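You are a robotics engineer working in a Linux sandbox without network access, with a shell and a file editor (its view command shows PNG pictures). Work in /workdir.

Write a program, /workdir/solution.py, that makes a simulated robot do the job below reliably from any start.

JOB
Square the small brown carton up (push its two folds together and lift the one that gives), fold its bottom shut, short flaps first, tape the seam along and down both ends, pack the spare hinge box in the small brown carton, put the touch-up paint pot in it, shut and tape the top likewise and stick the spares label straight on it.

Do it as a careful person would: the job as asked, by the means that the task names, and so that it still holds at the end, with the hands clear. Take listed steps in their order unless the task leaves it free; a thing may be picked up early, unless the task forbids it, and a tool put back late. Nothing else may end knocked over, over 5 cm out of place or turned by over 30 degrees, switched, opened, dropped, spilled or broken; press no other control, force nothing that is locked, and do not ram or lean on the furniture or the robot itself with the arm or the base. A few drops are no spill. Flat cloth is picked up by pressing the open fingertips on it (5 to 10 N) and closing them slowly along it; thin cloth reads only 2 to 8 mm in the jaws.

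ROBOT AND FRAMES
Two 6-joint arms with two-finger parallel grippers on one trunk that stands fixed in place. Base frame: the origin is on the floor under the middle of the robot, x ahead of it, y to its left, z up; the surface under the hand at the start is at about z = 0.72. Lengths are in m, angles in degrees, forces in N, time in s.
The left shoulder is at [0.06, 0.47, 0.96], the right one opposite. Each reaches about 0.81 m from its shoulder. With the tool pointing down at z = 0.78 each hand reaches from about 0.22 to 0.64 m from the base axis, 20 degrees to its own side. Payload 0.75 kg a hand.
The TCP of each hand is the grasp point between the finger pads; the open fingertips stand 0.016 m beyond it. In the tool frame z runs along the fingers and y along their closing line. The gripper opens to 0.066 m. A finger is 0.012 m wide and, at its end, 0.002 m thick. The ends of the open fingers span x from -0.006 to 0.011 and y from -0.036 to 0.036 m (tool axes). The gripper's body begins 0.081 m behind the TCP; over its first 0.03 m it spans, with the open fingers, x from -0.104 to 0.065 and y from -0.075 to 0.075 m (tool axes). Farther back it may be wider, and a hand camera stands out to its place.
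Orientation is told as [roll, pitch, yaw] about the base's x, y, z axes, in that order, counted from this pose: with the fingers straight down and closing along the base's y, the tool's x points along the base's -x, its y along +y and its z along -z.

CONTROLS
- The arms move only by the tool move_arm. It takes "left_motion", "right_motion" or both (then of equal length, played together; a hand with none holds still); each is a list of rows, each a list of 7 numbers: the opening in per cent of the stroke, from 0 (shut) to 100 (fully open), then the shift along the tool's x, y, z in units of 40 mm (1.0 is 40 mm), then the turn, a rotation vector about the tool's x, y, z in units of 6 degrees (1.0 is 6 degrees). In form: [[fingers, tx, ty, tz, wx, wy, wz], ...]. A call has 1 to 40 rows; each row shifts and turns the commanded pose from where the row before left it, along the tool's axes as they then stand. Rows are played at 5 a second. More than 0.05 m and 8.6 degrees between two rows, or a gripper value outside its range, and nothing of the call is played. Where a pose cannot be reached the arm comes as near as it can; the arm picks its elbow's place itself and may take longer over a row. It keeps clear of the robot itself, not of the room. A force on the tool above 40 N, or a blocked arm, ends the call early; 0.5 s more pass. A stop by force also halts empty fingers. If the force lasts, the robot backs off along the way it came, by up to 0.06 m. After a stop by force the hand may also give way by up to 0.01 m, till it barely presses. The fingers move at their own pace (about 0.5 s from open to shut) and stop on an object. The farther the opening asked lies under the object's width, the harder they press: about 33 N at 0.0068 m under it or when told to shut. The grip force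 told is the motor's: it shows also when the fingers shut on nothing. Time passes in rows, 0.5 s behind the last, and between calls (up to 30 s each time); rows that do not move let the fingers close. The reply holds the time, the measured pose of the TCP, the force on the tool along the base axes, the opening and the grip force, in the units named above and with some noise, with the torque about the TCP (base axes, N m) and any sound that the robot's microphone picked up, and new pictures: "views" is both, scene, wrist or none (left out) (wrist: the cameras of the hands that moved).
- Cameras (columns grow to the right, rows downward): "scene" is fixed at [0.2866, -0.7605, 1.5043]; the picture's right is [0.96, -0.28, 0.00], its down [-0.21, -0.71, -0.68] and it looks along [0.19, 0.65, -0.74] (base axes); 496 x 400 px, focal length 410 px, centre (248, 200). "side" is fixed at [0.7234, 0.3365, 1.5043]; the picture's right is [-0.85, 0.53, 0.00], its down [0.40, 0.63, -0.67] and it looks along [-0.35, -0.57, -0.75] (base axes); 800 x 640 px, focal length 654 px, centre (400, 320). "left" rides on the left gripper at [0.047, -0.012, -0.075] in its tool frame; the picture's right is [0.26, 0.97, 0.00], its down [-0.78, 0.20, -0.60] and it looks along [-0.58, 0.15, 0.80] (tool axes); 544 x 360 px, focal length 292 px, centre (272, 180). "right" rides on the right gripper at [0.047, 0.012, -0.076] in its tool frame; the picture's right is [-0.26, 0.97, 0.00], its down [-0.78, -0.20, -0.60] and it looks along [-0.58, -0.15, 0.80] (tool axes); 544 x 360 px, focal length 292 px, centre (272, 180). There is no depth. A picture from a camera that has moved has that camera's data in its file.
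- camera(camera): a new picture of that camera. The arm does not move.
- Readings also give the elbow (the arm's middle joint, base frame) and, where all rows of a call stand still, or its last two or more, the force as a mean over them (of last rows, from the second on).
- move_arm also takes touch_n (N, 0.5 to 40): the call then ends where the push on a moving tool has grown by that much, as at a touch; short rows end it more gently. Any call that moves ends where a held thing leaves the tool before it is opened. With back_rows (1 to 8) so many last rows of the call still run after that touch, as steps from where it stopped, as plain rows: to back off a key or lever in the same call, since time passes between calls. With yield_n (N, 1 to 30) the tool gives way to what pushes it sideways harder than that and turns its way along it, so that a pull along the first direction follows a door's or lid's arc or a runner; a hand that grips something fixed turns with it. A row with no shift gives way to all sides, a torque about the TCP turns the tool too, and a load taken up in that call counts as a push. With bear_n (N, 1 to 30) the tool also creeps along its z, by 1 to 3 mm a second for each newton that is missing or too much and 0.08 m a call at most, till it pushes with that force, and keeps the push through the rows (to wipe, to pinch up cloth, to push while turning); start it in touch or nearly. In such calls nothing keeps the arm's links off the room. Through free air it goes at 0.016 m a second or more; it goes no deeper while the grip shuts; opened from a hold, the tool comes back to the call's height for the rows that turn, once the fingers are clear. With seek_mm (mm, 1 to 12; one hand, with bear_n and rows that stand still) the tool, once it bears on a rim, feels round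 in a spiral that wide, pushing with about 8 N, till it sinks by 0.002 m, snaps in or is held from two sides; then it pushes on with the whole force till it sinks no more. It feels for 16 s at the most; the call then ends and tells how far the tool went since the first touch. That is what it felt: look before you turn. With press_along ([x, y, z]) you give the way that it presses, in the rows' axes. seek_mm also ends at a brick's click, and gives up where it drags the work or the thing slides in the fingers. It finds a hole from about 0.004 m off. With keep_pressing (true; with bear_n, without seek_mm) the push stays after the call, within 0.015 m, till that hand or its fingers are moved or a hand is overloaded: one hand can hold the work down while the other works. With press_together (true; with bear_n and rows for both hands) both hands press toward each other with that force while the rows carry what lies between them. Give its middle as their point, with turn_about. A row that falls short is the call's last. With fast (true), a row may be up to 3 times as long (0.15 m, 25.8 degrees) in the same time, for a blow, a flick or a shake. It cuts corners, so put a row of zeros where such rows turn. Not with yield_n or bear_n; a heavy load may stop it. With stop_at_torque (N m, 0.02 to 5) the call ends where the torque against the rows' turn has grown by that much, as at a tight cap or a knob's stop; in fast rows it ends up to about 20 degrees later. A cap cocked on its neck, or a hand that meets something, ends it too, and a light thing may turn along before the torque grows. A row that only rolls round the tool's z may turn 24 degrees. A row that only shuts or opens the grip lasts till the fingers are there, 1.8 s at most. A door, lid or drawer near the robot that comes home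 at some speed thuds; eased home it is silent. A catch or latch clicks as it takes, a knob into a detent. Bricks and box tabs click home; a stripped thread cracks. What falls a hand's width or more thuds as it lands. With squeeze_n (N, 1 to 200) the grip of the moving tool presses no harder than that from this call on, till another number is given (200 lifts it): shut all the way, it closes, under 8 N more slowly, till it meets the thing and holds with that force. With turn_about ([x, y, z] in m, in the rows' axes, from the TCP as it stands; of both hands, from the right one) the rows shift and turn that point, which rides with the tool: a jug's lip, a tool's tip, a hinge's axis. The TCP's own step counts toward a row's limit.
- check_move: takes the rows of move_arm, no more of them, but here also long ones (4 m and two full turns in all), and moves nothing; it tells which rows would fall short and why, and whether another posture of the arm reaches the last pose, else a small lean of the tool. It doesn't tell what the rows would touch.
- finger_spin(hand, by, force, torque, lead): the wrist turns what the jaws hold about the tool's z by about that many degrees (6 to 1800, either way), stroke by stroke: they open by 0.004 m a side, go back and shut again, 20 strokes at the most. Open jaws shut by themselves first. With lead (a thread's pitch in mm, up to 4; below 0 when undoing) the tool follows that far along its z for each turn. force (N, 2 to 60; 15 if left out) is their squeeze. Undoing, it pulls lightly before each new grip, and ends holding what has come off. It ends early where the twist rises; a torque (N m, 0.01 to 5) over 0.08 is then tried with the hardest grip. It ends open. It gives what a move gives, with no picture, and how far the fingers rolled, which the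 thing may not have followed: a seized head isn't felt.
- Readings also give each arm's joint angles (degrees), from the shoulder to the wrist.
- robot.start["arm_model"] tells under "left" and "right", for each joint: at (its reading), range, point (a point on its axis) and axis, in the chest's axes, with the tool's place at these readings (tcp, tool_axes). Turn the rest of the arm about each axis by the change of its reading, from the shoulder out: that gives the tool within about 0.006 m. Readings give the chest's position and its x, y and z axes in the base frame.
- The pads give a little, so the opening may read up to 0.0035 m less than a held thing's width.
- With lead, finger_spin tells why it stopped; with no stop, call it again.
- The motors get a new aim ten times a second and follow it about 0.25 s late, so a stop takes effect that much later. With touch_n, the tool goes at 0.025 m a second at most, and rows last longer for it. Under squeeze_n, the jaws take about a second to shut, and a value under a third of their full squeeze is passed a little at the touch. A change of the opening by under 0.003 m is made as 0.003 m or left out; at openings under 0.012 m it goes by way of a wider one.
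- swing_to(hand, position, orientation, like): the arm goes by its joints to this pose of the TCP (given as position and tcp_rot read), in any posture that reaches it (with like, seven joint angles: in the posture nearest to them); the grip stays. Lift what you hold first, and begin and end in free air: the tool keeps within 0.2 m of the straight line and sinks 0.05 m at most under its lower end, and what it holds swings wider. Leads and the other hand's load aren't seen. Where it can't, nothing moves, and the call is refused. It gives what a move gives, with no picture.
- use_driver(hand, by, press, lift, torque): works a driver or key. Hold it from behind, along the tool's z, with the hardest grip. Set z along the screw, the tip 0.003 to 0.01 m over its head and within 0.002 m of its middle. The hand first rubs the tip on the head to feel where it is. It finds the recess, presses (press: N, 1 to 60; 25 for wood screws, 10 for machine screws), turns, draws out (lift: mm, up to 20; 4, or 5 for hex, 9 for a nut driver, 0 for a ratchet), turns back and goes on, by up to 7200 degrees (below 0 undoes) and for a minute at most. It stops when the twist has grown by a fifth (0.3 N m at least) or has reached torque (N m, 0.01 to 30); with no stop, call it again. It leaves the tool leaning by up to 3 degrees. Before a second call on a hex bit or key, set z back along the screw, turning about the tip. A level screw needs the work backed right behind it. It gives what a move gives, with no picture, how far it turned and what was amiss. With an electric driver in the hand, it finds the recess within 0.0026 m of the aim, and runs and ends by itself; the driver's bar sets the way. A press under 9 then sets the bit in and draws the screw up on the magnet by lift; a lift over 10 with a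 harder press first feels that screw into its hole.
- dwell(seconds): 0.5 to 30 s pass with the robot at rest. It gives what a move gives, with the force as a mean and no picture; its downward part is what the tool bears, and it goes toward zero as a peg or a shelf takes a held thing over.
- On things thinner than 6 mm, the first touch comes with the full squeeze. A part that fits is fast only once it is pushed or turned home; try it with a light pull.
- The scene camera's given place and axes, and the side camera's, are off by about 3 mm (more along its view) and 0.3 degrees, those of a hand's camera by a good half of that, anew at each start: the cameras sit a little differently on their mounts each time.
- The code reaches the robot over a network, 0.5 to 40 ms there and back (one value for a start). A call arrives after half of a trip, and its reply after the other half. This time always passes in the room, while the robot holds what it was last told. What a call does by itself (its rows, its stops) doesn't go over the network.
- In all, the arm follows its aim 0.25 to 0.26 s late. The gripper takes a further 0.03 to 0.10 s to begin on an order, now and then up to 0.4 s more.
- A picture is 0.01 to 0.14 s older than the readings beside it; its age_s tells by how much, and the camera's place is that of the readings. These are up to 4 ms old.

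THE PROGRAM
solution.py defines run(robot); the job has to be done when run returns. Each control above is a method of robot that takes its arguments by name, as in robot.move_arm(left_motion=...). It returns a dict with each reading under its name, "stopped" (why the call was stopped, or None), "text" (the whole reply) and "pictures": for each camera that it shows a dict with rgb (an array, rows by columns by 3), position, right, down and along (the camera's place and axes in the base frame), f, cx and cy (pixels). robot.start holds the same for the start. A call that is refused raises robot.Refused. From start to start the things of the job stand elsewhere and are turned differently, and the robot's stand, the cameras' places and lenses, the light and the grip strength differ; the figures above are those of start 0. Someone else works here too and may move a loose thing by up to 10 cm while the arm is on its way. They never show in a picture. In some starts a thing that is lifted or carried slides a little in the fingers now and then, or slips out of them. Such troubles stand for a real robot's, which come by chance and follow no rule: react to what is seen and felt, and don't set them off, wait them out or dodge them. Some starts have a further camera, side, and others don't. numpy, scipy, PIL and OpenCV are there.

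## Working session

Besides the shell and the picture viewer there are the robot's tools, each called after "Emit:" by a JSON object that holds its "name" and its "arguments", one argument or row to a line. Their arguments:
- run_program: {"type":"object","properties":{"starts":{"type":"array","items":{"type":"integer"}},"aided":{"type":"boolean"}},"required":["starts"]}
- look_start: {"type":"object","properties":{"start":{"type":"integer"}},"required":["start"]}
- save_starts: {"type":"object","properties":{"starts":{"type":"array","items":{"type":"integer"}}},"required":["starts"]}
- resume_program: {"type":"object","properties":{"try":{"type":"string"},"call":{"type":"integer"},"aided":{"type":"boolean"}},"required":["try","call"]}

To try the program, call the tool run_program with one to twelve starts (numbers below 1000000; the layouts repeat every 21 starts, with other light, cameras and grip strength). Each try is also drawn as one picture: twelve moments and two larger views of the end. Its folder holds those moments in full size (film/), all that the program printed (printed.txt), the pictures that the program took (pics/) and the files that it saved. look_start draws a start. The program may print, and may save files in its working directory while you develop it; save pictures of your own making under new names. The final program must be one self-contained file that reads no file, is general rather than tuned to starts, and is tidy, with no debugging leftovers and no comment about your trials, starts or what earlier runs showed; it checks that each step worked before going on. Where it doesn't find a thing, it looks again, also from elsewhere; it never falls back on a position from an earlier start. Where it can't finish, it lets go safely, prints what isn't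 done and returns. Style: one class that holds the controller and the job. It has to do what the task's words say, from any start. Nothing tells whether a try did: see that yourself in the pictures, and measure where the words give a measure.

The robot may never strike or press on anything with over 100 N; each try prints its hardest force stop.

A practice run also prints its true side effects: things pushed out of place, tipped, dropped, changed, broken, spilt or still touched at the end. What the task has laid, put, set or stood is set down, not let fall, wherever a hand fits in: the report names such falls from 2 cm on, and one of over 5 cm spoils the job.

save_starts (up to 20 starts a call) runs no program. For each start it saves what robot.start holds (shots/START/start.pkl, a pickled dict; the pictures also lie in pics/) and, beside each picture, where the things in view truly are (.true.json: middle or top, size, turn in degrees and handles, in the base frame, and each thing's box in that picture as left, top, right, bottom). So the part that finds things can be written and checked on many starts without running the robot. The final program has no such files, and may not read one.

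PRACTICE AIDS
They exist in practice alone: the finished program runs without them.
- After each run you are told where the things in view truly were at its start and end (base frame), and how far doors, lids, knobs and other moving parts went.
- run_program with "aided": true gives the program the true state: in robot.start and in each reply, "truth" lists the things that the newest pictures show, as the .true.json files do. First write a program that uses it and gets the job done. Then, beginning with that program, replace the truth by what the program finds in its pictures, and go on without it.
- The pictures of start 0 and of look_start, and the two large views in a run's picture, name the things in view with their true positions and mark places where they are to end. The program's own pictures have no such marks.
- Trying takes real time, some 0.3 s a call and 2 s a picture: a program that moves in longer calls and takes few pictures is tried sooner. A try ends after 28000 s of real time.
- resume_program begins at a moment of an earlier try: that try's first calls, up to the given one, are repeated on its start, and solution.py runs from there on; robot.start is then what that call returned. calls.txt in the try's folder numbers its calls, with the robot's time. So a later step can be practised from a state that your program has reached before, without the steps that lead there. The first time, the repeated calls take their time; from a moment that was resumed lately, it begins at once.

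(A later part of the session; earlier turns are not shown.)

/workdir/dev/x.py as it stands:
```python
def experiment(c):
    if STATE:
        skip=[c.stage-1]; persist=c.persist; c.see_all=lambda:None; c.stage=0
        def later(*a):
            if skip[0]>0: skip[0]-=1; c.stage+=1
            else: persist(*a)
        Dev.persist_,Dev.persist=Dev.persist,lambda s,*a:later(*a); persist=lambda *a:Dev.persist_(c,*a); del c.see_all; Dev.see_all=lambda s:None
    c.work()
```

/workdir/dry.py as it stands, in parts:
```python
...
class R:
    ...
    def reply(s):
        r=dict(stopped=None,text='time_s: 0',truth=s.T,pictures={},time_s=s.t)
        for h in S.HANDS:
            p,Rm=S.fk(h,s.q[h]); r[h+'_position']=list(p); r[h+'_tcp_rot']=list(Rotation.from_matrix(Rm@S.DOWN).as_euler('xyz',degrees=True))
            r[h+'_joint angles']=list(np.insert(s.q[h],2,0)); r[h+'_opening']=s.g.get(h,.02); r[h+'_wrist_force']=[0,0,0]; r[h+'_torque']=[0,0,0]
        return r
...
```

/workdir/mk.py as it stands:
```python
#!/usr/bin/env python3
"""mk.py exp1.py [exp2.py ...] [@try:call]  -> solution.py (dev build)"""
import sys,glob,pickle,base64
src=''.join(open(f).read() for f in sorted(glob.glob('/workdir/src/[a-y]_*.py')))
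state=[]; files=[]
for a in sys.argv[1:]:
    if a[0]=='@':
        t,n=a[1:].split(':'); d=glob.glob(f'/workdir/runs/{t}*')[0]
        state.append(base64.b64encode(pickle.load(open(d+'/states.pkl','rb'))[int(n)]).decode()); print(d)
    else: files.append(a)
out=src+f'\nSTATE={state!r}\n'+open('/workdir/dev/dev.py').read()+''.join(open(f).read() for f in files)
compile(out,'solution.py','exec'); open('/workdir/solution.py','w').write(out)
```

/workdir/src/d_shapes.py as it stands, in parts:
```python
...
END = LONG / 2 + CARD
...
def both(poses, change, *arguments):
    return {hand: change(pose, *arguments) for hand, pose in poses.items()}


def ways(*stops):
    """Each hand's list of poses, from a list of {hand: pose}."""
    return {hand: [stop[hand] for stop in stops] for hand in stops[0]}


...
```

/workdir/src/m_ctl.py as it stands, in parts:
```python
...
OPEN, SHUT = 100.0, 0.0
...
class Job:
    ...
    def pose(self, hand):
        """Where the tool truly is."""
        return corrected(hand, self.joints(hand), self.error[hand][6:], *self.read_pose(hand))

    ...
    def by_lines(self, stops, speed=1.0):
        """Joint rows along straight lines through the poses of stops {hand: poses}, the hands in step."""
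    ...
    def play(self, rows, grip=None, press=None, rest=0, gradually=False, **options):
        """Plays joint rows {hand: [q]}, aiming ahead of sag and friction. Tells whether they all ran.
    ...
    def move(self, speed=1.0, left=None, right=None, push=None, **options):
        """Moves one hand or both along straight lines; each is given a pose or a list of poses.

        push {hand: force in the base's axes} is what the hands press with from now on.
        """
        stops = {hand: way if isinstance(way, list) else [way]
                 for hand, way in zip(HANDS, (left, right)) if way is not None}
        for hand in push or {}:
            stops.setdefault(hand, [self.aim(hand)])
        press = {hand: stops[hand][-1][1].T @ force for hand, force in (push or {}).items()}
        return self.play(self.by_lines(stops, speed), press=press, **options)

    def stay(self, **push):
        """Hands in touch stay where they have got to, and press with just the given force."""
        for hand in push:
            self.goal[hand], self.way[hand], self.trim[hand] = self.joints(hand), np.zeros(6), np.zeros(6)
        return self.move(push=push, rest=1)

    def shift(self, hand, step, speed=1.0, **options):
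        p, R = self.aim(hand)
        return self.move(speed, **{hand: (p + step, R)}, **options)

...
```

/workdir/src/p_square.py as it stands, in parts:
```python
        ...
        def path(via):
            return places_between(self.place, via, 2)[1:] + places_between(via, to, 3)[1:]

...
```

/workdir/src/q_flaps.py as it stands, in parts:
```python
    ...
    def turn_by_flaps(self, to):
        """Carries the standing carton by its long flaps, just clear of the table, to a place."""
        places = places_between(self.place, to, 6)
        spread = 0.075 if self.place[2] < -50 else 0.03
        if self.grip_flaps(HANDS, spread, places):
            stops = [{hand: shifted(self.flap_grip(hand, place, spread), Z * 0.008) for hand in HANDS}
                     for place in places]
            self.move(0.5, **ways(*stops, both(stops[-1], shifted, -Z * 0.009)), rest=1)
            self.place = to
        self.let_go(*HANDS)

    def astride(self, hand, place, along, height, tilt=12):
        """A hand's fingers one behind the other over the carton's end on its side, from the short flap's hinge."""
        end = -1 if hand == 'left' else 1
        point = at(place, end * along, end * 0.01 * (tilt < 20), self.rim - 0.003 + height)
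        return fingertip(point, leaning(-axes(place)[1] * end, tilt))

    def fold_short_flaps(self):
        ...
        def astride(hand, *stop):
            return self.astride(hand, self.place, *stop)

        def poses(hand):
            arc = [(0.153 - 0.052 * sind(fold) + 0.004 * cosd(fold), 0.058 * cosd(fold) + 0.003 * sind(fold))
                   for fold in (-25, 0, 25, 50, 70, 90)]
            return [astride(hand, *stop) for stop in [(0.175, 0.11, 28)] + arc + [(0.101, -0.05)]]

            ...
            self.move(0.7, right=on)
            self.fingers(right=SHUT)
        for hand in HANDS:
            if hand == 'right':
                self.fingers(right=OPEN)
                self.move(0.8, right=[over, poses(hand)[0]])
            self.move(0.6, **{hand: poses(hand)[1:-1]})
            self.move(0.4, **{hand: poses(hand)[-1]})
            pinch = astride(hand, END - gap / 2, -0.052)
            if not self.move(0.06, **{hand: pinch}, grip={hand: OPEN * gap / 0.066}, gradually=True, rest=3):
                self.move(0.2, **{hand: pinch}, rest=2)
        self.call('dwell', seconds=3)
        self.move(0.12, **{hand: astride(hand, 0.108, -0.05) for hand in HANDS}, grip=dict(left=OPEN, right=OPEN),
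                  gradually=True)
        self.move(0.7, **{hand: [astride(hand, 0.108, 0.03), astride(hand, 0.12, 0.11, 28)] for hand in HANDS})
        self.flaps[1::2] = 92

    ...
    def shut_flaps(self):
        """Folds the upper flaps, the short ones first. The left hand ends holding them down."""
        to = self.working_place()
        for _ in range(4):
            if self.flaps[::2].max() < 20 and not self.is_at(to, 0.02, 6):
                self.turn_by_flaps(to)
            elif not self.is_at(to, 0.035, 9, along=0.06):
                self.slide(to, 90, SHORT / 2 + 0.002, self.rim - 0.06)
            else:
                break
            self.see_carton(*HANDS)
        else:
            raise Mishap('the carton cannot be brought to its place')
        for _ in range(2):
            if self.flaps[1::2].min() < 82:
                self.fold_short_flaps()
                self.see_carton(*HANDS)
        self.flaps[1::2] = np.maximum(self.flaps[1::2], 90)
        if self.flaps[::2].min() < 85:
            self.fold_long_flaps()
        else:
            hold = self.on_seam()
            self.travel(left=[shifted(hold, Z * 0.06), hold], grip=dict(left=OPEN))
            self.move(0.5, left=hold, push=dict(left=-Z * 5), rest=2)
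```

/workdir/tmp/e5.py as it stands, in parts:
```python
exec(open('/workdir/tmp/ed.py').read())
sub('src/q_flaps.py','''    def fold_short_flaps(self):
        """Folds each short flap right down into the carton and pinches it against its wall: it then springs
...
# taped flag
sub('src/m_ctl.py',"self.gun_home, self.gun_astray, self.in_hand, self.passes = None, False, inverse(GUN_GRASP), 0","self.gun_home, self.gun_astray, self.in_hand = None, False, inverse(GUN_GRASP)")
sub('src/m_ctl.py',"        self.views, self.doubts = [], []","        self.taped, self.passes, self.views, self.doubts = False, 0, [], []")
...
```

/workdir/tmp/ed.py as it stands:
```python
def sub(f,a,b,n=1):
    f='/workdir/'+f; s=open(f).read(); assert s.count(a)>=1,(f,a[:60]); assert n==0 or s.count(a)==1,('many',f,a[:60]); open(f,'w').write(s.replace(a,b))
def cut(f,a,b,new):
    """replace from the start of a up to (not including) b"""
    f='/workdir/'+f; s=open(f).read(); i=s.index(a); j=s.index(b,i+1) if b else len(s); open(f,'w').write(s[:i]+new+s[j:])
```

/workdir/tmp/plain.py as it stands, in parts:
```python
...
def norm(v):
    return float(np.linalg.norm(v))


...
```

```bash
cd /workdir && cp -r src old/src_088 && python3 - <<'E'
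import sys; sys.path.insert(0,'tmp')
from ed import *
sub('src/m_ctl.py','''        push {hand: force in the base's axes} is what the hands press with from now on.
        """''','''        push {hand: force in the base's axes} is what the hands press with from now on.
        Where a flap slips off a finger and so stops the call, they go on from the nearest pose.
        """''')
sub('src/m_ctl.py','''        return self.play(self.by_lines(stops, speed), press=press, **options)
''','''        for _ in range(4):
            if self.play(self.by_lines(stops, speed), press=press, **options) or not self.reply['stopped']:
                break
            leader = max(stops, key=lambda hand: len(stops[hand]))
            passed = np.argmin([norm(p - self.pose(leader)[0]) for p, R in stops[leader]])
            stops = {hand: poses[min(passed, len(poses) - 1):] for hand, poses in stops.items()}
''')
sub('src/m_ctl.py','return self.move(push=push, rest=1)','self.move(push=push, rest=1)')
sub('src/m_ctl.py','return self.move(speed, **{hand: (p + step, R)}, **options)','self.move(speed, **{hand: (p + step, R)}, **options)')
sub('src/q_flaps.py','''            pinch = astride(hand, END - gap / 2, -0.052)
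            if not self.move(0.06, **{hand: pinch}, grip={hand: OPEN * gap / 0.066}, gradually=True, rest=3):
                self.move(0.2, **{hand: pinch}, rest=2)
''','''            self.move(0.06, **{hand: astride(hand, END - gap / 2, -0.052)}, grip={hand: OPEN * gap / 0.066},
                      gradually=True, rest=3)
''')
sub('src/q_flaps.py','''            self.move(0.5, **ways(*stops, both(stops[-1], shifted, -Z * 0.009)), rest=1)
            self.place = to
''','''            if self.play(self.by_lines(ways(*stops, both(stops[-1], shifted, -Z * 0.009)), 0.5), rest=1):
                self.place = to
''')
E
grep -n "def ways" -A4 src/*.py; cat src/r_tape.py
```

```text
src/d_shapes.py:92:def ways(*stops):
src/d_shapes.py-93-    """Each hand's list of poses, from a list of {hand: pose}."""
src/d_shapes.py-94-    return {hand: [stop[hand] for stop in stops] for hand in stops[0]}
src/d_shapes.py-95-
src/d_shapes.py-96-

    # ----- tape

    def hoisting(self, place):
        """Poses that lift the gun from its place, nearly level. It sinks in the fingers till its handle meets the
        gripper's body. It rolls and veers so that the wrist stays bent, and comes nearer where the arm is stretched."""
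        out = (at(place) - SHOULDER['right'])[:2]
        nearer = -unit(out) * np.clip(norm(out) - 0.44, 0, 0.12)

        def way(roll, veer):
            poses = []
            for height, share in ((0.012, 0), (0.05, 0.2), (0.09, 0.6), (0.14, 0.9), (0.2, 1)):
                turned = place + vec(*nearer, veer) * share
                R = rot(Z, turned[2]) @ rot(Y, 10 * share) @ rot(X, roll * share)
                poses.append((at(turned, *GUN_GRASP[0][:2], GUN_HEIGHT + GUN_GRASP[0][2] + height), R @ GUN_GRASP[1]))
            room = max([self.room('right', q, poses) for q in ik_all('right', *poses[0])[:1]], default=-99)
            return min(room, 18) - abs(veer) / 15 - abs(roll) / 8, poses

        return max((way(roll, veer) for roll in (0, 10, -10, 20, -20) for veer in (0, 15, 30, -15, -30, -45)),
                   key=lambda choice: choice[0])[1]

    def grasp_gun(self):
        """Takes the gun by its handle and hoists it."""
        place = self.find('gun', 'right')
        lying = at(place, height=GUN_HEIGHT), rot(Z, place[2])
        grasp, hoist = compose(lying, GUN_GRASP), self.hoisting(place)
        self.travel(right=[shifted(grasp, Z * 0.07), grasp] + hoist, grip=dict(right=80), rest=2)
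        if not self.still_there('gun', 'right'):
            raise Mishap('the gun has been moved')
        if not self.gun_astray and (self.gun_home is None or norm(at(place) - at(self.gun_home)) > 0.03):
            self.gun_home = place
        self.move(0.6, right=grasp)
        self.settle('right')
        self.gun_astray = True
        self.fingers(right=SHUT, squeeze_n=200)
        if not 0.016 < self.opening('right') < 0.028:
            raise Mishap('the fingers have missed the gun')
        self.hold_gun(compose(inverse(self.pose('right')), lying))
        self.move(0.6, right=hoist)
        self.see_gun_in_hand()

    def take_gun(self):
        """Takes the gun while the left hand keeps the flaps down."""
        for _ in range(3):
            try:
                return self.grasp_gun()
            except Mishap as why:
                if self.held['right'] or isinstance(why, Unseen):
                    raise
                print(f'Taking the gun again: {why}.')
                self.stay(left=-Z * 5)
                self.move(0.2, left=[shifted(self.on_seam(), Z * 0.003), self.on_seam()], push=dict(left=-Z * 8))
                self.back_off('right')
        raise Mishap('the gun cannot be taken')

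    def see_gun_in_hand(self):
        in_hand = gun_in_hand(self.look('right'), self.pose('right'), self.in_hand)
        if in_hand is None:
            raise Mishap('the gun is not to be seen in the fingers')
        self.hold_gun(in_hand)

    def hold_gun(self, in_hand):
        self.in_hand, self.held['right'] = in_hand, 'gun'
        self.load['right'] = 5.4, in_hand[0] + in_hand[1] @ vec(-0.026, -0.009, 0)
        self.point['right'] = in_hand[0] + in_hand[1] @ ROLLER
        self.carried['right'] = placed_balls(in_hand, GUN_BALLS)
        self.blocks.pop('gun', None)

    def put_back(self, hand):
        """Sets what a hand holds down where it was taken from."""
        name = self.held[hand]
        if name == 'gun':
            way = self.hoisting(self.gun_home)[::-1]
            self.way_back[name], self.things[name] = way + [shifted(way[-1], -Z * 0.012)], self.gun_home
        way = self.way_back[name]
        self.travel(**{hand: way}, speed=0.8)
        self.move(0.5, **{hand: way[:-1]})
        self.release(hand)
        self.gun_astray &= name != 'gun'
        self.move(0.2, **{hand: way[-1]}, rest=2)
        self.fingers(**{hand: 80 if name == 'gun' else OPEN}, squeeze_n=200)
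        self.shift(hand, Z * 0.07, 0.6)

    def tidy_gun(self):
        """Takes a gun that has slipped out of the fingers back to its place."""
        if self.gun_astray:
            off = self.find('gun', 'right') - self.gun_home
            if norm(off[:2]) > 0.025 or abs(wrap(off[2])) > 12:
                self.grasp_gun()
                self.put_back('right')

    def roller(self):
        """Where the gun's roller is, in the carton's axes and from the middle of its top."""
        p, R = self.pose('right')
        return rot(Z, -self.place[2]) @ (p + R @ self.point['right'] - at(self.place, height=self.rim + 0.002))

    def rolling(self, along, height, slope):
        """The tool's pose that puts the roller at a place over the seam."""
        gun = gun_at(moved(self.place, 0, self.aside), along, self.rim + 0.002 + height, slope)
        return compose(gun, inverse(self.in_hand))

    def roll_to(self, stops, force, speed=0.3, **options):
        """Moves the roller through some stops, and steers it back over the seam. Tells whether the tape was cut."""
        self.move(speed, right=[self.rolling(*stop) for stop in stops], push=dict(right=force), **options)
        self.aside = np.clip(self.aside - 0.6 * self.roller()[1], -0.012, 0.012)
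        return 'snap' in self.reply['text']

    def bear_on(self, stop, direction, wanted, force):
        """The tape takes only under a firm push, and the soft arm and grip give back some of what they are told.
        Tells the force to ask for to get the wanted one."""
        for _ in range(4):
            lack = wanted - self.pushing('right', direction)
            if lack < 0.4:
                break
            force = min(force + 1.2 * lack, 2 * wanted)
            self.roll_to([stop], direction * force, rest=3)
        return force

    def tape_far_end(self):
        """Runs the roller up the far end wall and onto the top."""
        a, r, wall = axes(self.place)[0], ROLLER_RADIUS, END + ROLLER_RADIUS
        self.aside = 0.0
        steep = next((slope for slope in (104, 101, 98)
                      if elbow_bend('right', self.rolling(wall, -0.03, slope)) > 70), 95)
        stops = (END + 0.04, 0.03, 90), (END + 0.03, -0.04, steep), (0, r, 75), (-wall, -0.05, 35)
        self.travel(right=[self.rolling(*stop) for stop in stops], speed=0.8, rest=2)
        self.see_gun_in_hand()
        self.move(0.5, right=self.rolling(*stops[1]))
        self.settle('right')
        self.move(push=dict(left=-Z * 10), rest=1)
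        self.roll_to([(wall, -0.04, steep)], a * 0)
        self.roll_to([(wall, -0.04, steep)], -a * 6, rest=3)
        force = self.bear_on((wall, -0.04, steep), -a, 6, 6)
        self.roll_to([(wall, -0.002, steep)], -a * force)
        low = np.clip(-self.roller()[2], 0, 0.015)
        if low > 0.005:
            self.roll_to([(wall, low - 0.002, steep)], -a * force)
        along = END + r * 0.3
        self.roll_to([(END + r * 0.8, r * 0.6 + low, steep - 4), (along, r + low + 0.004, steep - 8)], -a * 2.5, 0.15)
        # The tape drags on the roller, which has to be past the edge before it presses.
        for _ in range(6):
            if self.roller()[0] > END - 0.011:
                along, low = along - 0.006, low + np.clip(r + 0.003 - self.roller()[2], 0, 0.004)
                self.roll_to([(along, r + low + 0.004, steep - 10)], -a * 2.5)
        self.roll_to([(along - 0.005, r, 84)], -Z * 9 - a * 2.5, rest=2)
        if self.roller()[2] < 0.002:
            raise Mishap('the roller has dropped off the far edge')
        self.roll_to([(END - 0.04, r, 78)], -Z * 11 - a)

    def hold_beside_seam(self):
        """The roller now keeps the flaps down: the left hand makes way and holds the carton beside the seam."""
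        b = axes(self.place)[1]
        hold = fingertip(at(self.place, 0, 0.062, self.rim + 0.002), leaning(rot(Z, 30) @ b, 45), x=0.005)
        self.shift('left', Z * 0.025, 0.3, push=dict(left=b * 0))
        self.move(0.6, left=shifted(hold, Z * 0.025), grip=dict(left=SHUT))
        self.move(0.3, left=hold)
        self.move(push=dict(left=-Z * 9), rest=3)

    def tape_along(self):
        """Runs the roller along the seam up to the near edge. Only a steep gun presses hard without turning in
        the fingers."""
        a = axes(self.place)[0]
        for along in (0.04, 0, -0.04, -0.08, -0.115, -0.124, -0.13, -0.136):
            if self.roller()[0] > 0.006 - END:
                lag = self.goal['right'][0] - self.joints('right')[0]
                self.trim['right'][0] = np.clip(self.trim['right'][0] + 0.8 * lag, -3, 3)
                self.roll_to([(along, ROLLER_RADIUS, 78)], -Z * 11 - a)

    def tape_near_end(self):
        """Runs the roller over the near edge and down the end wall, and tilts the gun till its blade cuts."""
        (a, b), r, wall = axes(self.place), ROLLER_RADIUS, -END - ROLLER_RADIUS
        self.roll_to([(0.008 - END, r, 70), (0.004 - END, r, 37)], -Z * 2 - a, 0.4)
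        self.roll_to([(-END - r * 0.8, r * 0.5, 35), (wall - 0.002, -0.008, 34)], -Z * 3 - a, 0.15)
        for past in (0.012, 0.022, 0.032):
            if self.roller()[2] > -0.005 or self.roller()[0] > wall:
                self.roll_to([(wall - past, -0.008, 34)], -Z * 3 - a, 0.15)
        if self.roller()[2] > -0.003:
            raise Mishap('the roller does not get over the near edge')
        self.trim['right'][0] = 0
        for depth in (0.009, 0.02, 0.024):
            self.roll_to([(wall, -depth, 34)], a * 5.5, 0.2, rest=4)
            force = self.bear_on((wall, -depth, 34), a, 5.8, 5.5)
            self.roll_to([(wall, -0.03, 34)], a * force - Z * 2, 0.2)
            if self.roller()[2] < -0.017:
                break
            # The roller has caught on the wall's upper edge.
            self.roll_to([(wall - 0.003, -0.02, 34)], -Z * 2 - a, 0.1, rest=2)
        self.roll_to([(wall, -0.05, 34)], a * force - Z * 2, 0.2)
        for slope in (43, 48, 53, 58, 64):
            if self.roll_to([(wall, -0.05, slope)], a * force, 0.4, rest=1):
                break
        self.roll_to([(-END - 0.04, -0.04, slope), (-END - 0.06, 0.08, 60)], a * 0, 0.45)
        hold = self.aim('left')
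        self.move(0.5, left=[shifted(hold, Z * 0.03), shifted(hold, Z * 0.1 + b * 0.06)], push=dict(left=a * 0))

    def taped_at(self, along):
        """Whether the last pictures show tape on both sides of the seam: on the top or, beyond it, down an end wall."""
        (a, b), side = axes(self.place), np.sign(along)
        pose = ((at(self.place, along, 0, self.rim + 0.003), frame(Z, y=b)) if abs(along) < END
                else (at(self.place, side * END, 0, self.rim + END - abs(along)), frame(a * side, y=b)))
        panels = standing_panels(self.place, self.rim, np.full(4, 90))
        return tape_shows(self.views, pose, panels) > 0.43

    def check_tape(self):
        """Looks whether the tape shows all along the seam and on both ends. After three passes, less will do."""
        self.see_carton(*HANDS, ends=True)
        shows = [self.taped_at(side * along)
                 for along in (0.02, 0.05, 0.08, 0.11, END + 0.013, END + 0.035) for side in (1, -1)]
        self.taped = all(shows) or self.passes > 2 and self.flaps[::2].min() > 85 and any(shows[:8])
        if self.taped:
            self.flaps, self.passes = np.full(4, 90.0), 0
            self.note_carton()
        if self.taped and not all(shows):
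            self.doubts.append(f'the tape on the {"bottom" if self.rim == HIGH_RIM else "top"} does not show all along')

    def shut_and_tape(self):
        """Shuts the upper end and tapes it; again where some of the tape does not show."""
        if self.passes:
            self.check_tape()
        while not self.taped:
            if self.passes > 3:
                raise Mishap('no tape holds the flaps')
            self.shut_flaps()
            self.take_gun()
            self.passes += 1
            self.tape_far_end()
            self.hold_beside_seam()
            self.tape_along()
            self.tape_near_end()
            self.put_back('right')
            self.check_tape()

    # ----- turning over

    def turn_over(self):
        """Turns the carton, end over end, onto its taped bottom."""
        if self.rim == LOW_RIM:
            return
        half = SHORT / 2 + 0.002

        def stop(place, height, roll):
            b = axes(place)[1]
            return at(place, height=height), b, rot(b, roll) @ -Z, 12 * cosd(roll)

        def bulk(height, roll, rim):
            return lambda place: [balls_on(standing_panels(place, rim, np.zeros(4))),
                                  self.pinched_bulk(stop(place, height, roll), half + 0.02)]

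        xs, ys, headings = (-0.03, -0.015, 0), (-0.02, 0, 0.02), (0, 8, 16)
        start = self.roomiest(vec(0.355, -0.08, -4), bulk(0.128, 0, HIGH_RIM), xs, ys, headings)
        end = self.roomiest(vec(0.36, -0.085, -4), bulk(0.061, 180, LOW_RIM), xs, ys, headings)
        for _ in range(3):
            self.slide(start, 90, half, HIGH_RIM - 0.07)
            self.see_carton(*HANDS)
            if self.is_at(start, 0.015, 7, along=0.06):
                break
        high = vec(0.36, -0.08, 0)
        stops = [stop(self.place, 0.128, 0), stop(self.place, 0.145, 0)]
        stops += [stop(high, 0.2, roll) for roll in range(0, 181, 30)] + [stop(end, 0.09, 180), stop(end, 0.061, 180)]
        self.pinch_and_turn(stops, half, 10)
        self.place, self.rim, self.flaps, self.taped = end, LOW_RIM, np.zeros(4), False
        self.see_carton(*HANDS)
```

```bash
cd /workdir && cat src/s_pack.py src/n_find.py
```

```text
    # ----- packing

    def carton_sides(self):
        """All that lies beyond the open carton's walls and flaps, up to their height, as blocks."""
        height = self.height()
        return [block(at(self.place, x * (LONG / 2 + 0.2), y * (SHORT / 2 + 0.2), height / 2),
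                      (0.4, 0.4, height), self.place[2]) for x, y in ((1, 0), (-1, 0), (0, 1), (0, -1))]

    def grasp_height(self, name):
        top = SIZES[self.lie[name]][2]
        return {'pot': top - 0.006, 'pot on its side': top / 2 + 0.003}.get(self.lie[name], top - 0.003)

    def grasp(self, name, ways, like):
        """Takes the box or the pot by the best of some ways, whose middle pose is the grasp. Tells that pose."""
        inside = self.is_inside(self.things[name])
        blocks = self.carton_sides() if inside else self.obstacles(name)
        q, way = self.best_way('right', ways, FIXTURES + blocks, like)
        middle = len(way) // 2
        self.travel(right=q, grip=dict(right=OPEN), rest=2)
        if not inside and not self.still_there(name, 'right'):
            raise Mishap(f'the {name} has been moved')
        self.move(0.5, right=way[1:middle + 1])
        if self.pose('right')[0][2] > way[middle][0][2] + 0.009:
            raise Mishap('the fingers have come down on something')
        self.settle('right')
        self.fingers(right=SHUT, squeeze_n=15)
        if abs(self.opening('right') - SIZES[self.lie[name]][1] + 0.001) > 0.005:
            raise Mishap(f'the fingers have missed the {name}')
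        self.held['right'], self.way_back[name] = name, way[middle:][::-1]
        self.carried['right'] = np.array([(0, 0, 0.02, 0.055)])
        del self.blocks[name]
        self.move(0.6, right=way[middle + 1:])
        return way[middle]

    def set_right(self, name):
        """Takes a thing that has fallen into the carton or on its side, and sets it down in the open. The pot is
        stood up if the hand can lean far enough toward its lid."""
        place, inside, lying = self.things[name], self.is_inside(self.things[name]), self.lie[name] == 'pot on its side'
        (a, b), ways = axes(self.place if self.lie[name] == 'pot' else place), []
        point = at(place, height=self.grasp_height(name) + 0.006 * inside)
        inward = (at(self.place) - at(place)) * inside
        sides = (a, -a, b, -b) if self.lie[name] == 'pot' else (a, -a)
        for toward, tilt in itertools.product(sides, (-45, -35, 0, 12, 24, 35, 45)):
            R = leaning(toward, tilt)
            down = [(point + inward * share + Z * up, R) for share, up in ((0.6, 0.2 if inside else 0.1), (0, 0.08))]
            ways.append((6 * (lying and R[:, 2] @ a < -0.5), down + [(point, R)] + down[::-1]))
        R = self.grasp(name, ways, self.goal['right'])[1]
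        rise = 90 if lying and R[:, 2] @ a < -0.5 else 0
        spot = self.roomiest(self.spare_place, lambda p: [np.array([(*at(p, height=0.03), 0.06)])],
                             (-0.03, 0, 0.03), (0, 0.03, 0.06), (0,))
        point = at(spot, height=0.03 if rise else self.grasp_height(name) + 0.001)
        ways = [(0, [(point + Z * up, rot(Z, turn) @ rot(b, -rise) @ R) for up in (0.08, 0)])
                for turn in range(0, 360, 30)]
        self.way_back[name] = self.best_way('right', ways, FIXTURES + self.obstacles(), self.goal['right'])[1]
        self.things[name] = spot
        self.put_back('right')

    def pack(self, name):
        """Sets the box down on the right of the carton's floor, or the pot on the left: there the short
        flaps pass them."""
        for _ in range(0 if name in self.packed else 4):
            place = self.find(name, 'right')
            if not self.is_inside(place) and self.lie[name] != 'pot on its side':
                self.put_in(name, place)
                break
            self.set_right(name)
        if name not in self.packed:
            raise Mishap(f'the {name} cannot be set right')
        if not self.shows_inside(name, CLEAR):
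            self.doubts.append(f'the {name} does not show in the carton')
        self.blocks.pop(name, None)
        self.see_carton(*HANDS)

    def put_in(self, name, place):
        side, height = -1 if name == 'box' else 1, self.grasp_height(name)
        steps = (zip((0.005, 0.015, 0.036, 0.038), (10, 17, 28, 28)) if name == 'box'
                 else zip((0.015, 0.02, 0.042, 0.044), (28,) * 4))
        way_in = [(at(self.place, 0, side * across, height + up), leaning(-axes(self.place)[1] * side, tilt))
                  for (across, tilt), up in zip(steps, (0.22, 0.165, 0.09, 0.006))]
        headings = (place[2], place[2] + 180) if name == 'box' else (90, -90, 45, 135, -45, -135, 180)
        ways = []
        for toward, (tilt, above) in itertools.product(headings, ((28, 28), (23, 15), (33, 45))):
            grasp, over = ((at(place, height=height + up), leaning(rot(Z, toward) @ X, lean))
                           for up, lean in ((0, tilt), (0.1, above)))
            ways.append((-abs(tilt - 28) / 2, [backed(shifted((grasp[0], over[1]), Z * 0.02), 0.08), grasp, over]))
        self.grasp(name, ways, self.posture('right', way_in))
        self.travel(right=way_in, speed=0.8)
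        self.settle('right')
        self.move(0.4, right=way_in[1:])
        if self.opening('right') < 0.035:
            raise Mishap(self.lose('right'))
        self.release('right')
        self.packed.add(name)
        del self.blocks[name]
        self.fingers(right=OPEN, squeeze_n=200)
        self.move(0.6, right=way_in[2::-1])

    # ----- the label

    @staticmethod
    def nipping(point, along, tilt, flip):
        """The left fingers, one above the other, on the end of a label that runs off along a direction.
        flip, 1 or -1, tells which of them is the upper one."""
        return fingertip(point, frame(along * cosd(tilt) - Z * sind(tilt), x=np.cross(Z, along) * flip))

    def take_label(self):
        """Peels the label off its feeder by the end that stands out."""
        place, choices = self.find('feeder', 'left'), []
        along, end = axes(place)[1], at(place, 0, -0.044, 0.078)
        steps = (-0.05, 0.005), (0, 0), (0.002, 0.02), (0.01, 0.045), (0.025, 0.075), (0.035, 0.1), (0.03, 0.13)
        for flip in (1, -1):
            way = [self.nipping(end + along * ahead + Z * up, along, 28, flip) for ahead, up in steps]
            for q in ik_all('left', *way[0]):
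                merit = min(self.room('left', q, way[1:]), 20) + 100 * min(self.clearance('left', q), 0.05)
                choices.append((merit, q, way, flip))
        if not choices:
            raise Mishap('the label is out of reach')
        _, q, way, self.flip = max(choices, key=lambda choice: choice[0])
        self.travel(left=self.solve('left', way[0], q), grip=dict(left=45))
        self.settle('left')
        self.move(0.3, left=way[1])
        self.settle('left')
        self.fingers(left=SHUT)
        self.held['left'], self.way_back['label'] = 'label', way[:0:-1]
        self.move(0.3, left=way[2:])
        views = self.look_at(end + along * 0.07 + Z * 0.08, dict(right=[vec(0, -0.3, 0.2), vec(0.08, -0.3, 0.25)]))
        if self.label_in(views, (at(place, height=0.075), frame(Z, x=along)), 1)[1] > 0.2:
            self.release('left')
            raise Mishap('the label is still on its feeder')

    @staticmethod
    def label_in(views, pose, leeway):
        """How far from a pose the label is turned in some pictures, and how well it shows within some steps of it."""
        steps = vec(0.005, 0.005, 3)
        x, quality = fit(views, lambda x: posed(LABEL, compose(pose, (vec(*x[:2], 0), rot(Z, x[2])))),
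                         (0, 0, 0), steps * leeway, steps, plane=pose[1].T[:2])
        return x[2], quality

    def label_pose(self, along=0.0, across=0.0, height=0.0):
        """A pose by the label's place, on the left long flap."""
        return at(self.place, along, 0.043 + across, self.rim + 0.0025 + height), rot(Z, self.place[2])

    def dab(self, along, across, height=0.0):
        toward = rot(Z, 25) @ -axes(self.place)[1]
        return fingertip(self.label_pose(along, across, height)[0], leaning(toward, 35), x=0.005)

    def lay_label(self):
        """Lays the label down in line with the seam, and lets it go once the right hand has pressed it on."""
        def laying(along, height, tilt):
            return self.nipping(self.label_pose(along, 0, height)[0], axes(self.place)[0], tilt, self.flip)

        arc = [laying(0.057 - 0.101 * cosd(rise), 0.101 * sind(rise) + 0.001, tilt)
               for rise, tilt in ((28, 15), (20, 16), (12, 20), (6, 26), (3.5, 29))]
        self.carried['left'] = np.array([(0, 0, 0.06, 0.045), (0, 0, 0.1, 0.04)])
        self.travel(left=[shifted(arc[0], Z * 0.04)] + arc, speed=0.7)
        self.settle('left')
        self.release('left')
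        self.label_laid = True
        self.move(0.3, left=arc)
        self.travel(right=[self.dab(0.025, 0, 0.05), self.dab(0.025, 0), self.dab(-0.05, 0)], grip=dict(right=SHUT))
        self.move(0.4, right=self.dab(0.025, 0))
        self.move(push=dict(right=-Z * 6), rest=2)
        self.move(0.2, left=laying(-0.044, 0.01, 29), grip=dict(left=20), rest=2)
        self.move(0.2, left=laying(-0.075, 0.014, 29))
        self.move(0.5, left=laying(-0.1, 0.07, 29))
        self.withdraw('left')
        self.move(0.4, right=self.dab(0.025, 0, 0.015), push=dict(right=Z * 0))

    def stick_label(self):
        """Sticks the label on the shut top, presses it down all over and checks that it is straight."""
        if self.label_laid:
            self.travel(right=[self.dab(0.025, 0, 0.05), self.dab(0.025, 0), self.dab(-0.05, 0)], grip=dict(right=SHUT))
        else:
            if not self.held['left']:
                self.take_label()
            self.see_carton('right')
            self.lay_label()
        for spot in ((0, 0), (-0.025, 0), (-0.047, -0.022), (-0.047, 0.022), (0.047, 0.022), (0.047, -0.022)):
            self.move(0.6, right=[self.dab(*spot, 0.015), self.dab(*spot, 0.002)])
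            self.move(0.3, right=self.dab(*spot), push=dict(right=-Z * 5), rest=3)
            self.move(0.4, right=self.dab(*spot, 0.015), push=dict(right=Z * 0))
        self.shift('right', Z * 0.06)
        self.see_carton(*HANDS)
        turn, quality = self.label_in(self.views, self.label_pose(height=0.001), 4)
        if quality < 0.18:
            self.doubts.append('the label does not show on the carton')
        elif abs(turn) > 5:
            self.doubts.append(f'the label is {abs(turn):.0f} degrees askew')

    # ----- finding things

    def vantage(self, hand, eye, target):
        """Joint readings that put the hand's camera at eye, looking at target; or None."""
        mount, turn = CAMERA_MOUNT[hand]
        choices = []
        for roll in range(0, 360, 15):
            R = frame(target - eye, x=rot(Z, roll) @ X) @ turn.T
            choices += [q for q in ik_all(hand, eye - R @ mount, R)
                        if joint_margin(q) > 6 and q[2] > 55 and abs(q[4]) > 15]
        choices.sort(key=lambda q: abs(q[3]) + abs(q[5]) / 2 + 60 * (q[4] < 0))
        return next((q for q in choices if self.clearance(hand, q) > 0.04), None)

    def look_at(self, target, eyes):
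        """Pictures of a point: eyes {hand: [where its camera goes, from the point]}, and the scene camera's."""
        views = []
        for k in range(max(len(offsets) for offsets in eyes.values())):
            hands = []
            for hand, offsets in eyes.items():
                q = self.vantage(hand, target + offsets[k], target) if k < len(offsets) else None
                if q is not None:
                    self.travel(**{hand: q}, grip={hand: OPEN}, rest=2)
                    hands.append(hand)
            views += [self.look(name) for name in hands + ['scene'] * (k == 0)]
        return views

    def look_around(self, hands):
        """Pictures of the whole table from high up."""
        eyes = {hand: [vec(-0.17, side * 0.1, 0.42), vec(-0.03, side * 0.24, 0.38)]
                for hand, side in zip(HANDS, (1, -1)) if hand in hands}
        return [view for y in (0.1, -0.2, -0.5) for view in self.look_at(vec(0.47, y, TABLE), eyes)]

    def see_all(self):
        """Calibrates the arms and cameras, and finds the flat carton and the other things."""
        views = self.survey()
        self.calibrate(views)
        for more in range(3):
            views += self.look_around(HANDS) if more else []
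            missing = [] if self.find_flat_carton(views) else ['carton']
            for name in [name for name in THINGS if name not in self.things]:
                place, quality = fit_thing(name, views)
                if quality > CLEAR:
                    self.note(name, place)
                elif name != 'leaflet' or not more:
                    missing.append(name)
            if not missing:
                self.spare_place = self.things['box']
                return
        raise Mishap('not to be seen: ' + ', '.join(missing))

    def find_flat_carton(self, views):
        """Finds the flat carton, and shifts the calibrated frame up or down until it lies on the table."""
        def shape(x):
            return posed(carton_shape(lying_panels(x[:3], self.shear)), (Z * (x[3] + 0.0012), np.eye(3)))

        x = fit(views, shape, (*ALL_OVER[0], 0, 0), (*ALL_OVER[1], 48, 0), (0.012, 0.012, 4, 0.006))[0]
        x, quality = fit(views, shape, x, (0.006, 0.006, 1, 0.008), (0.003, 0.003, 1, 0.002))
        if quality < 0.13:
            return False
        down = -Z * x[3] * 1000
        for hand in HANDS:
            self.error[hand][12:15] += down
        self.error['scene'][:3] += down @ next(view['R0'] for view in views if view['name'] == 'scene')
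        for view in views:
            self.placed(view)
        self.place = x[:3]
        self.note_carton()
        return True

    def pick_out(self, name, views, near, least=CLEAR, walls=None):
        """Notes where and how a thing lies if it shows in some pictures, and tells whether it does:
        on the table, or else between the carton's walls."""
        fits = {lie: fit_thing(lie, views, near, walls) for lie in SHAPES if lie.startswith(name)}
        lie = max(fits, key=lambda lie: fits[lie][1] * (1.1 if lie == name else 1))
        place, quality = fits[lie]
        shows = quality > least and self.is_inside(place) == (walls is not None)
        if shows:
            self.lie[name] = lie
            self.note(name, place)
        return shows

    def shows_inside(self, name, least):
        """Looks into the open carton for the box or the pot."""
        views = self.look_at(at(self.place, height=0.03), dict(right=[vec(-0.09, 0, 0.33), vec(0.05, 0, 0.33)]))
        panels = standing_panels(self.place, self.rim, self.flaps)
        return self.pick_out(name, [view for view in views if view['name'] == 'right'], self.place, least,
                             np.vstack([panels[::3], panels[2::3]]))

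    def find(self, name, hand):
        """Looks for a thing from above where it was last seen, failing that all over the table and in the carton."""
        near, side = self.things[name], 1 if hand == 'left' else -1
        views = self.look_at(at(near, height=0.03), {hand: [vec(-0.1, 0, 0.3), vec(-0.02, side * 0.16, 0.27)]})
        if not (self.pick_out(name, views, near) or self.pick_out(name, views + self.look_around([hand]), None)
                or name in SIZES and self.shows_inside(name, 0.14)):
            raise Unseen(f'the {name} is not to be seen')
        return self.things[name]

    def still_there(self, name, hand):
        """A last look before a grasp. Where that is unclear, the thing has to be found at the same place again."""
        place, doubted = self.things[name], self.doubted
        quality = fit([self.look(hand)], lambda x: shape_at(self.lie[name], x), place,
                      (0.008, 0.008, 0), (0.004, 0.004, 2))[1]
        self.doubted = None if quality > 0.23 else place
        return quality > 0.23 or doubted is not None and norm(at(place) - at(doubted)) < 0.008

    def fit_carton(self, views, spans):
        """The carton's place and shear within spans of its last place, and how well it shows there."""
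        def shape(x):
            return carton_shape(lying_panels(x[:3], x[3]) if self.lying
                                else standing_panels(x[:3], self.rim, self.flaps, x[3]))

        shear, span, step = (52, 50, 5) if self.lying else (90, 12, 6)
        return fit(views, shape, (*self.place, shear), (*spans, span), (0.012, 0.012, 4, step))

    def see_carton(self, *hands, ends=False):
        """Looks at the carton with the free hands: its place, its shear and its flaps."""
        self.note_carton()
        target = at(self.place, 0, -0.06 * cosd(self.shear) if self.lying else 0, self.height() * 0.6)
        eyes = [EYES] + [LONE_EYES] * (len(hands) == 1) + [END_EYES] * ends
        views = self.look_at(target, {hand: [eye[hand] for eye in eyes] for hand in hands})
        near, wide = self.fit_carton(views, (0.024, 0.024, 8)), self.fit_carton(views, (*MOVED, 24))
        x, quality = wide if wide[1] > 1.25 * near[1] else near
        if quality < (0.22 if self.lying else 0.15):
            views += self.look_around(hands)
            x, quality = self.fit_carton(views, (0.24, 0.3, 48 if self.lying else 88))
            if quality < 0.1:
                raise Unseen('the carton is not to be seen')
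        self.place, self.shear, self.views = x[:3], x[3], views
        for k in range(0 if self.lying or self.taped else 4):
            if k % 2 == 0 or self.flaps[k] < 85 or self.flaps[::2].max() < 20:
                fold, quality = flap_fold(views, self.place, self.rim, self.flaps, self.shear, k)
                if quality > 0.2 and (k % 2 or self.flaps[k] < 85) or quality > 0.24 and fold < 62:
                    self.flaps[k] = fold
        self.note_carton()
        for name in {'box', 'pot', 'gun'} & set(self.blocks):
            place, quality = fit_thing(self.lie[name], views, self.things[name])
            if quality > 0.22 and norm(at(place) - at(self.things[name])) > 0.02:
                self.note(name, place)

    def is_at(self, place, distance, turn, along=None):
        """Whether the carton is near a place; along its heading, it may be allowed another distance."""
        off = rot(Z, -place[2]) @ (at(self.place) - at(place))
        return norm(off / (along or distance, distance, 1)) < 1 and abs(self.place[2] - place[2]) < turn

    def is_inside(self, place):
        return (np.abs(rot(Z, -self.place[2]) @ (at(place) - at(self.place))) < (LONG / 2, SHORT / 2, 1)).all()

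    def height(self):
        """The height of the carton's highest edge above the table."""
        if self.lying:
            return SHORT * sind(self.shear) + 2 * CARD
        return self.rim + CARD + FLAP * max(0.0, cosd(self.flaps).max())

    def note_carton(self):
        """Enters the carton among the obstacles."""
        height = self.height()
        if self.lying:
            skew = SHORT * cosd(self.shear)
            middle, size = at(self.place, 0, -skew / 2, height / 2), (WALL + 2 * FLAP, LONG + abs(skew), height)
        else:
            middle, size = at(self.place, 0, 0, height / 2), (LONG + 2 * CARD, SHORT + 2 * CARD, height)
        self.blocks['carton'] = [block(middle, size, self.place[2])]

    def note(self, name, place):
        """Enters a thing's place, and the thing among the obstacles."""
        self.things[name] = place
        self.blocks[name] = [block(at(place, *middle), size, place[2]) for middle, size in BULK[self.lie[name]]]

    def gap(self, balls):
        """The least gap between some balls and the robot's stand or the things, the carton aside."""
        return gap_to_blocks(np.vstack(balls), FIXTURES[1:] + self.obstacles('carton'))

    def roomiest(self, best, bulk, xs, ys, headings, spare_reach=None):
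        """The place near the best one, give or take xs, ys and headings, where the balls bulk(place) have room
        and the elbows have spare_reach(place) degrees to spare."""
        def merit(place):
            gaps = [self.gap([balls]) for balls in bulk(place)] + ([spare_reach(place) / 1000] if spare_reach else [])
            gaps = np.minimum(gaps, 0.02)
            return gaps.min() + 0.3 * gaps.mean() - 0.04 * norm((place - best) * vec(1, 1, 0.003))
        return max((best + step for step in itertools.product(xs, ys, headings)), key=merit)
```

```bash
cd /workdir && awk 'length>120' src/*.py; ./mk.py dev/x.py && ./dry.py 2 | tail -3
```

```text
swing_to right [ -2. -15. 107. -46.  18. -62.]
The carton is packed, taped and labelled.
HASH 8fda23ff
```

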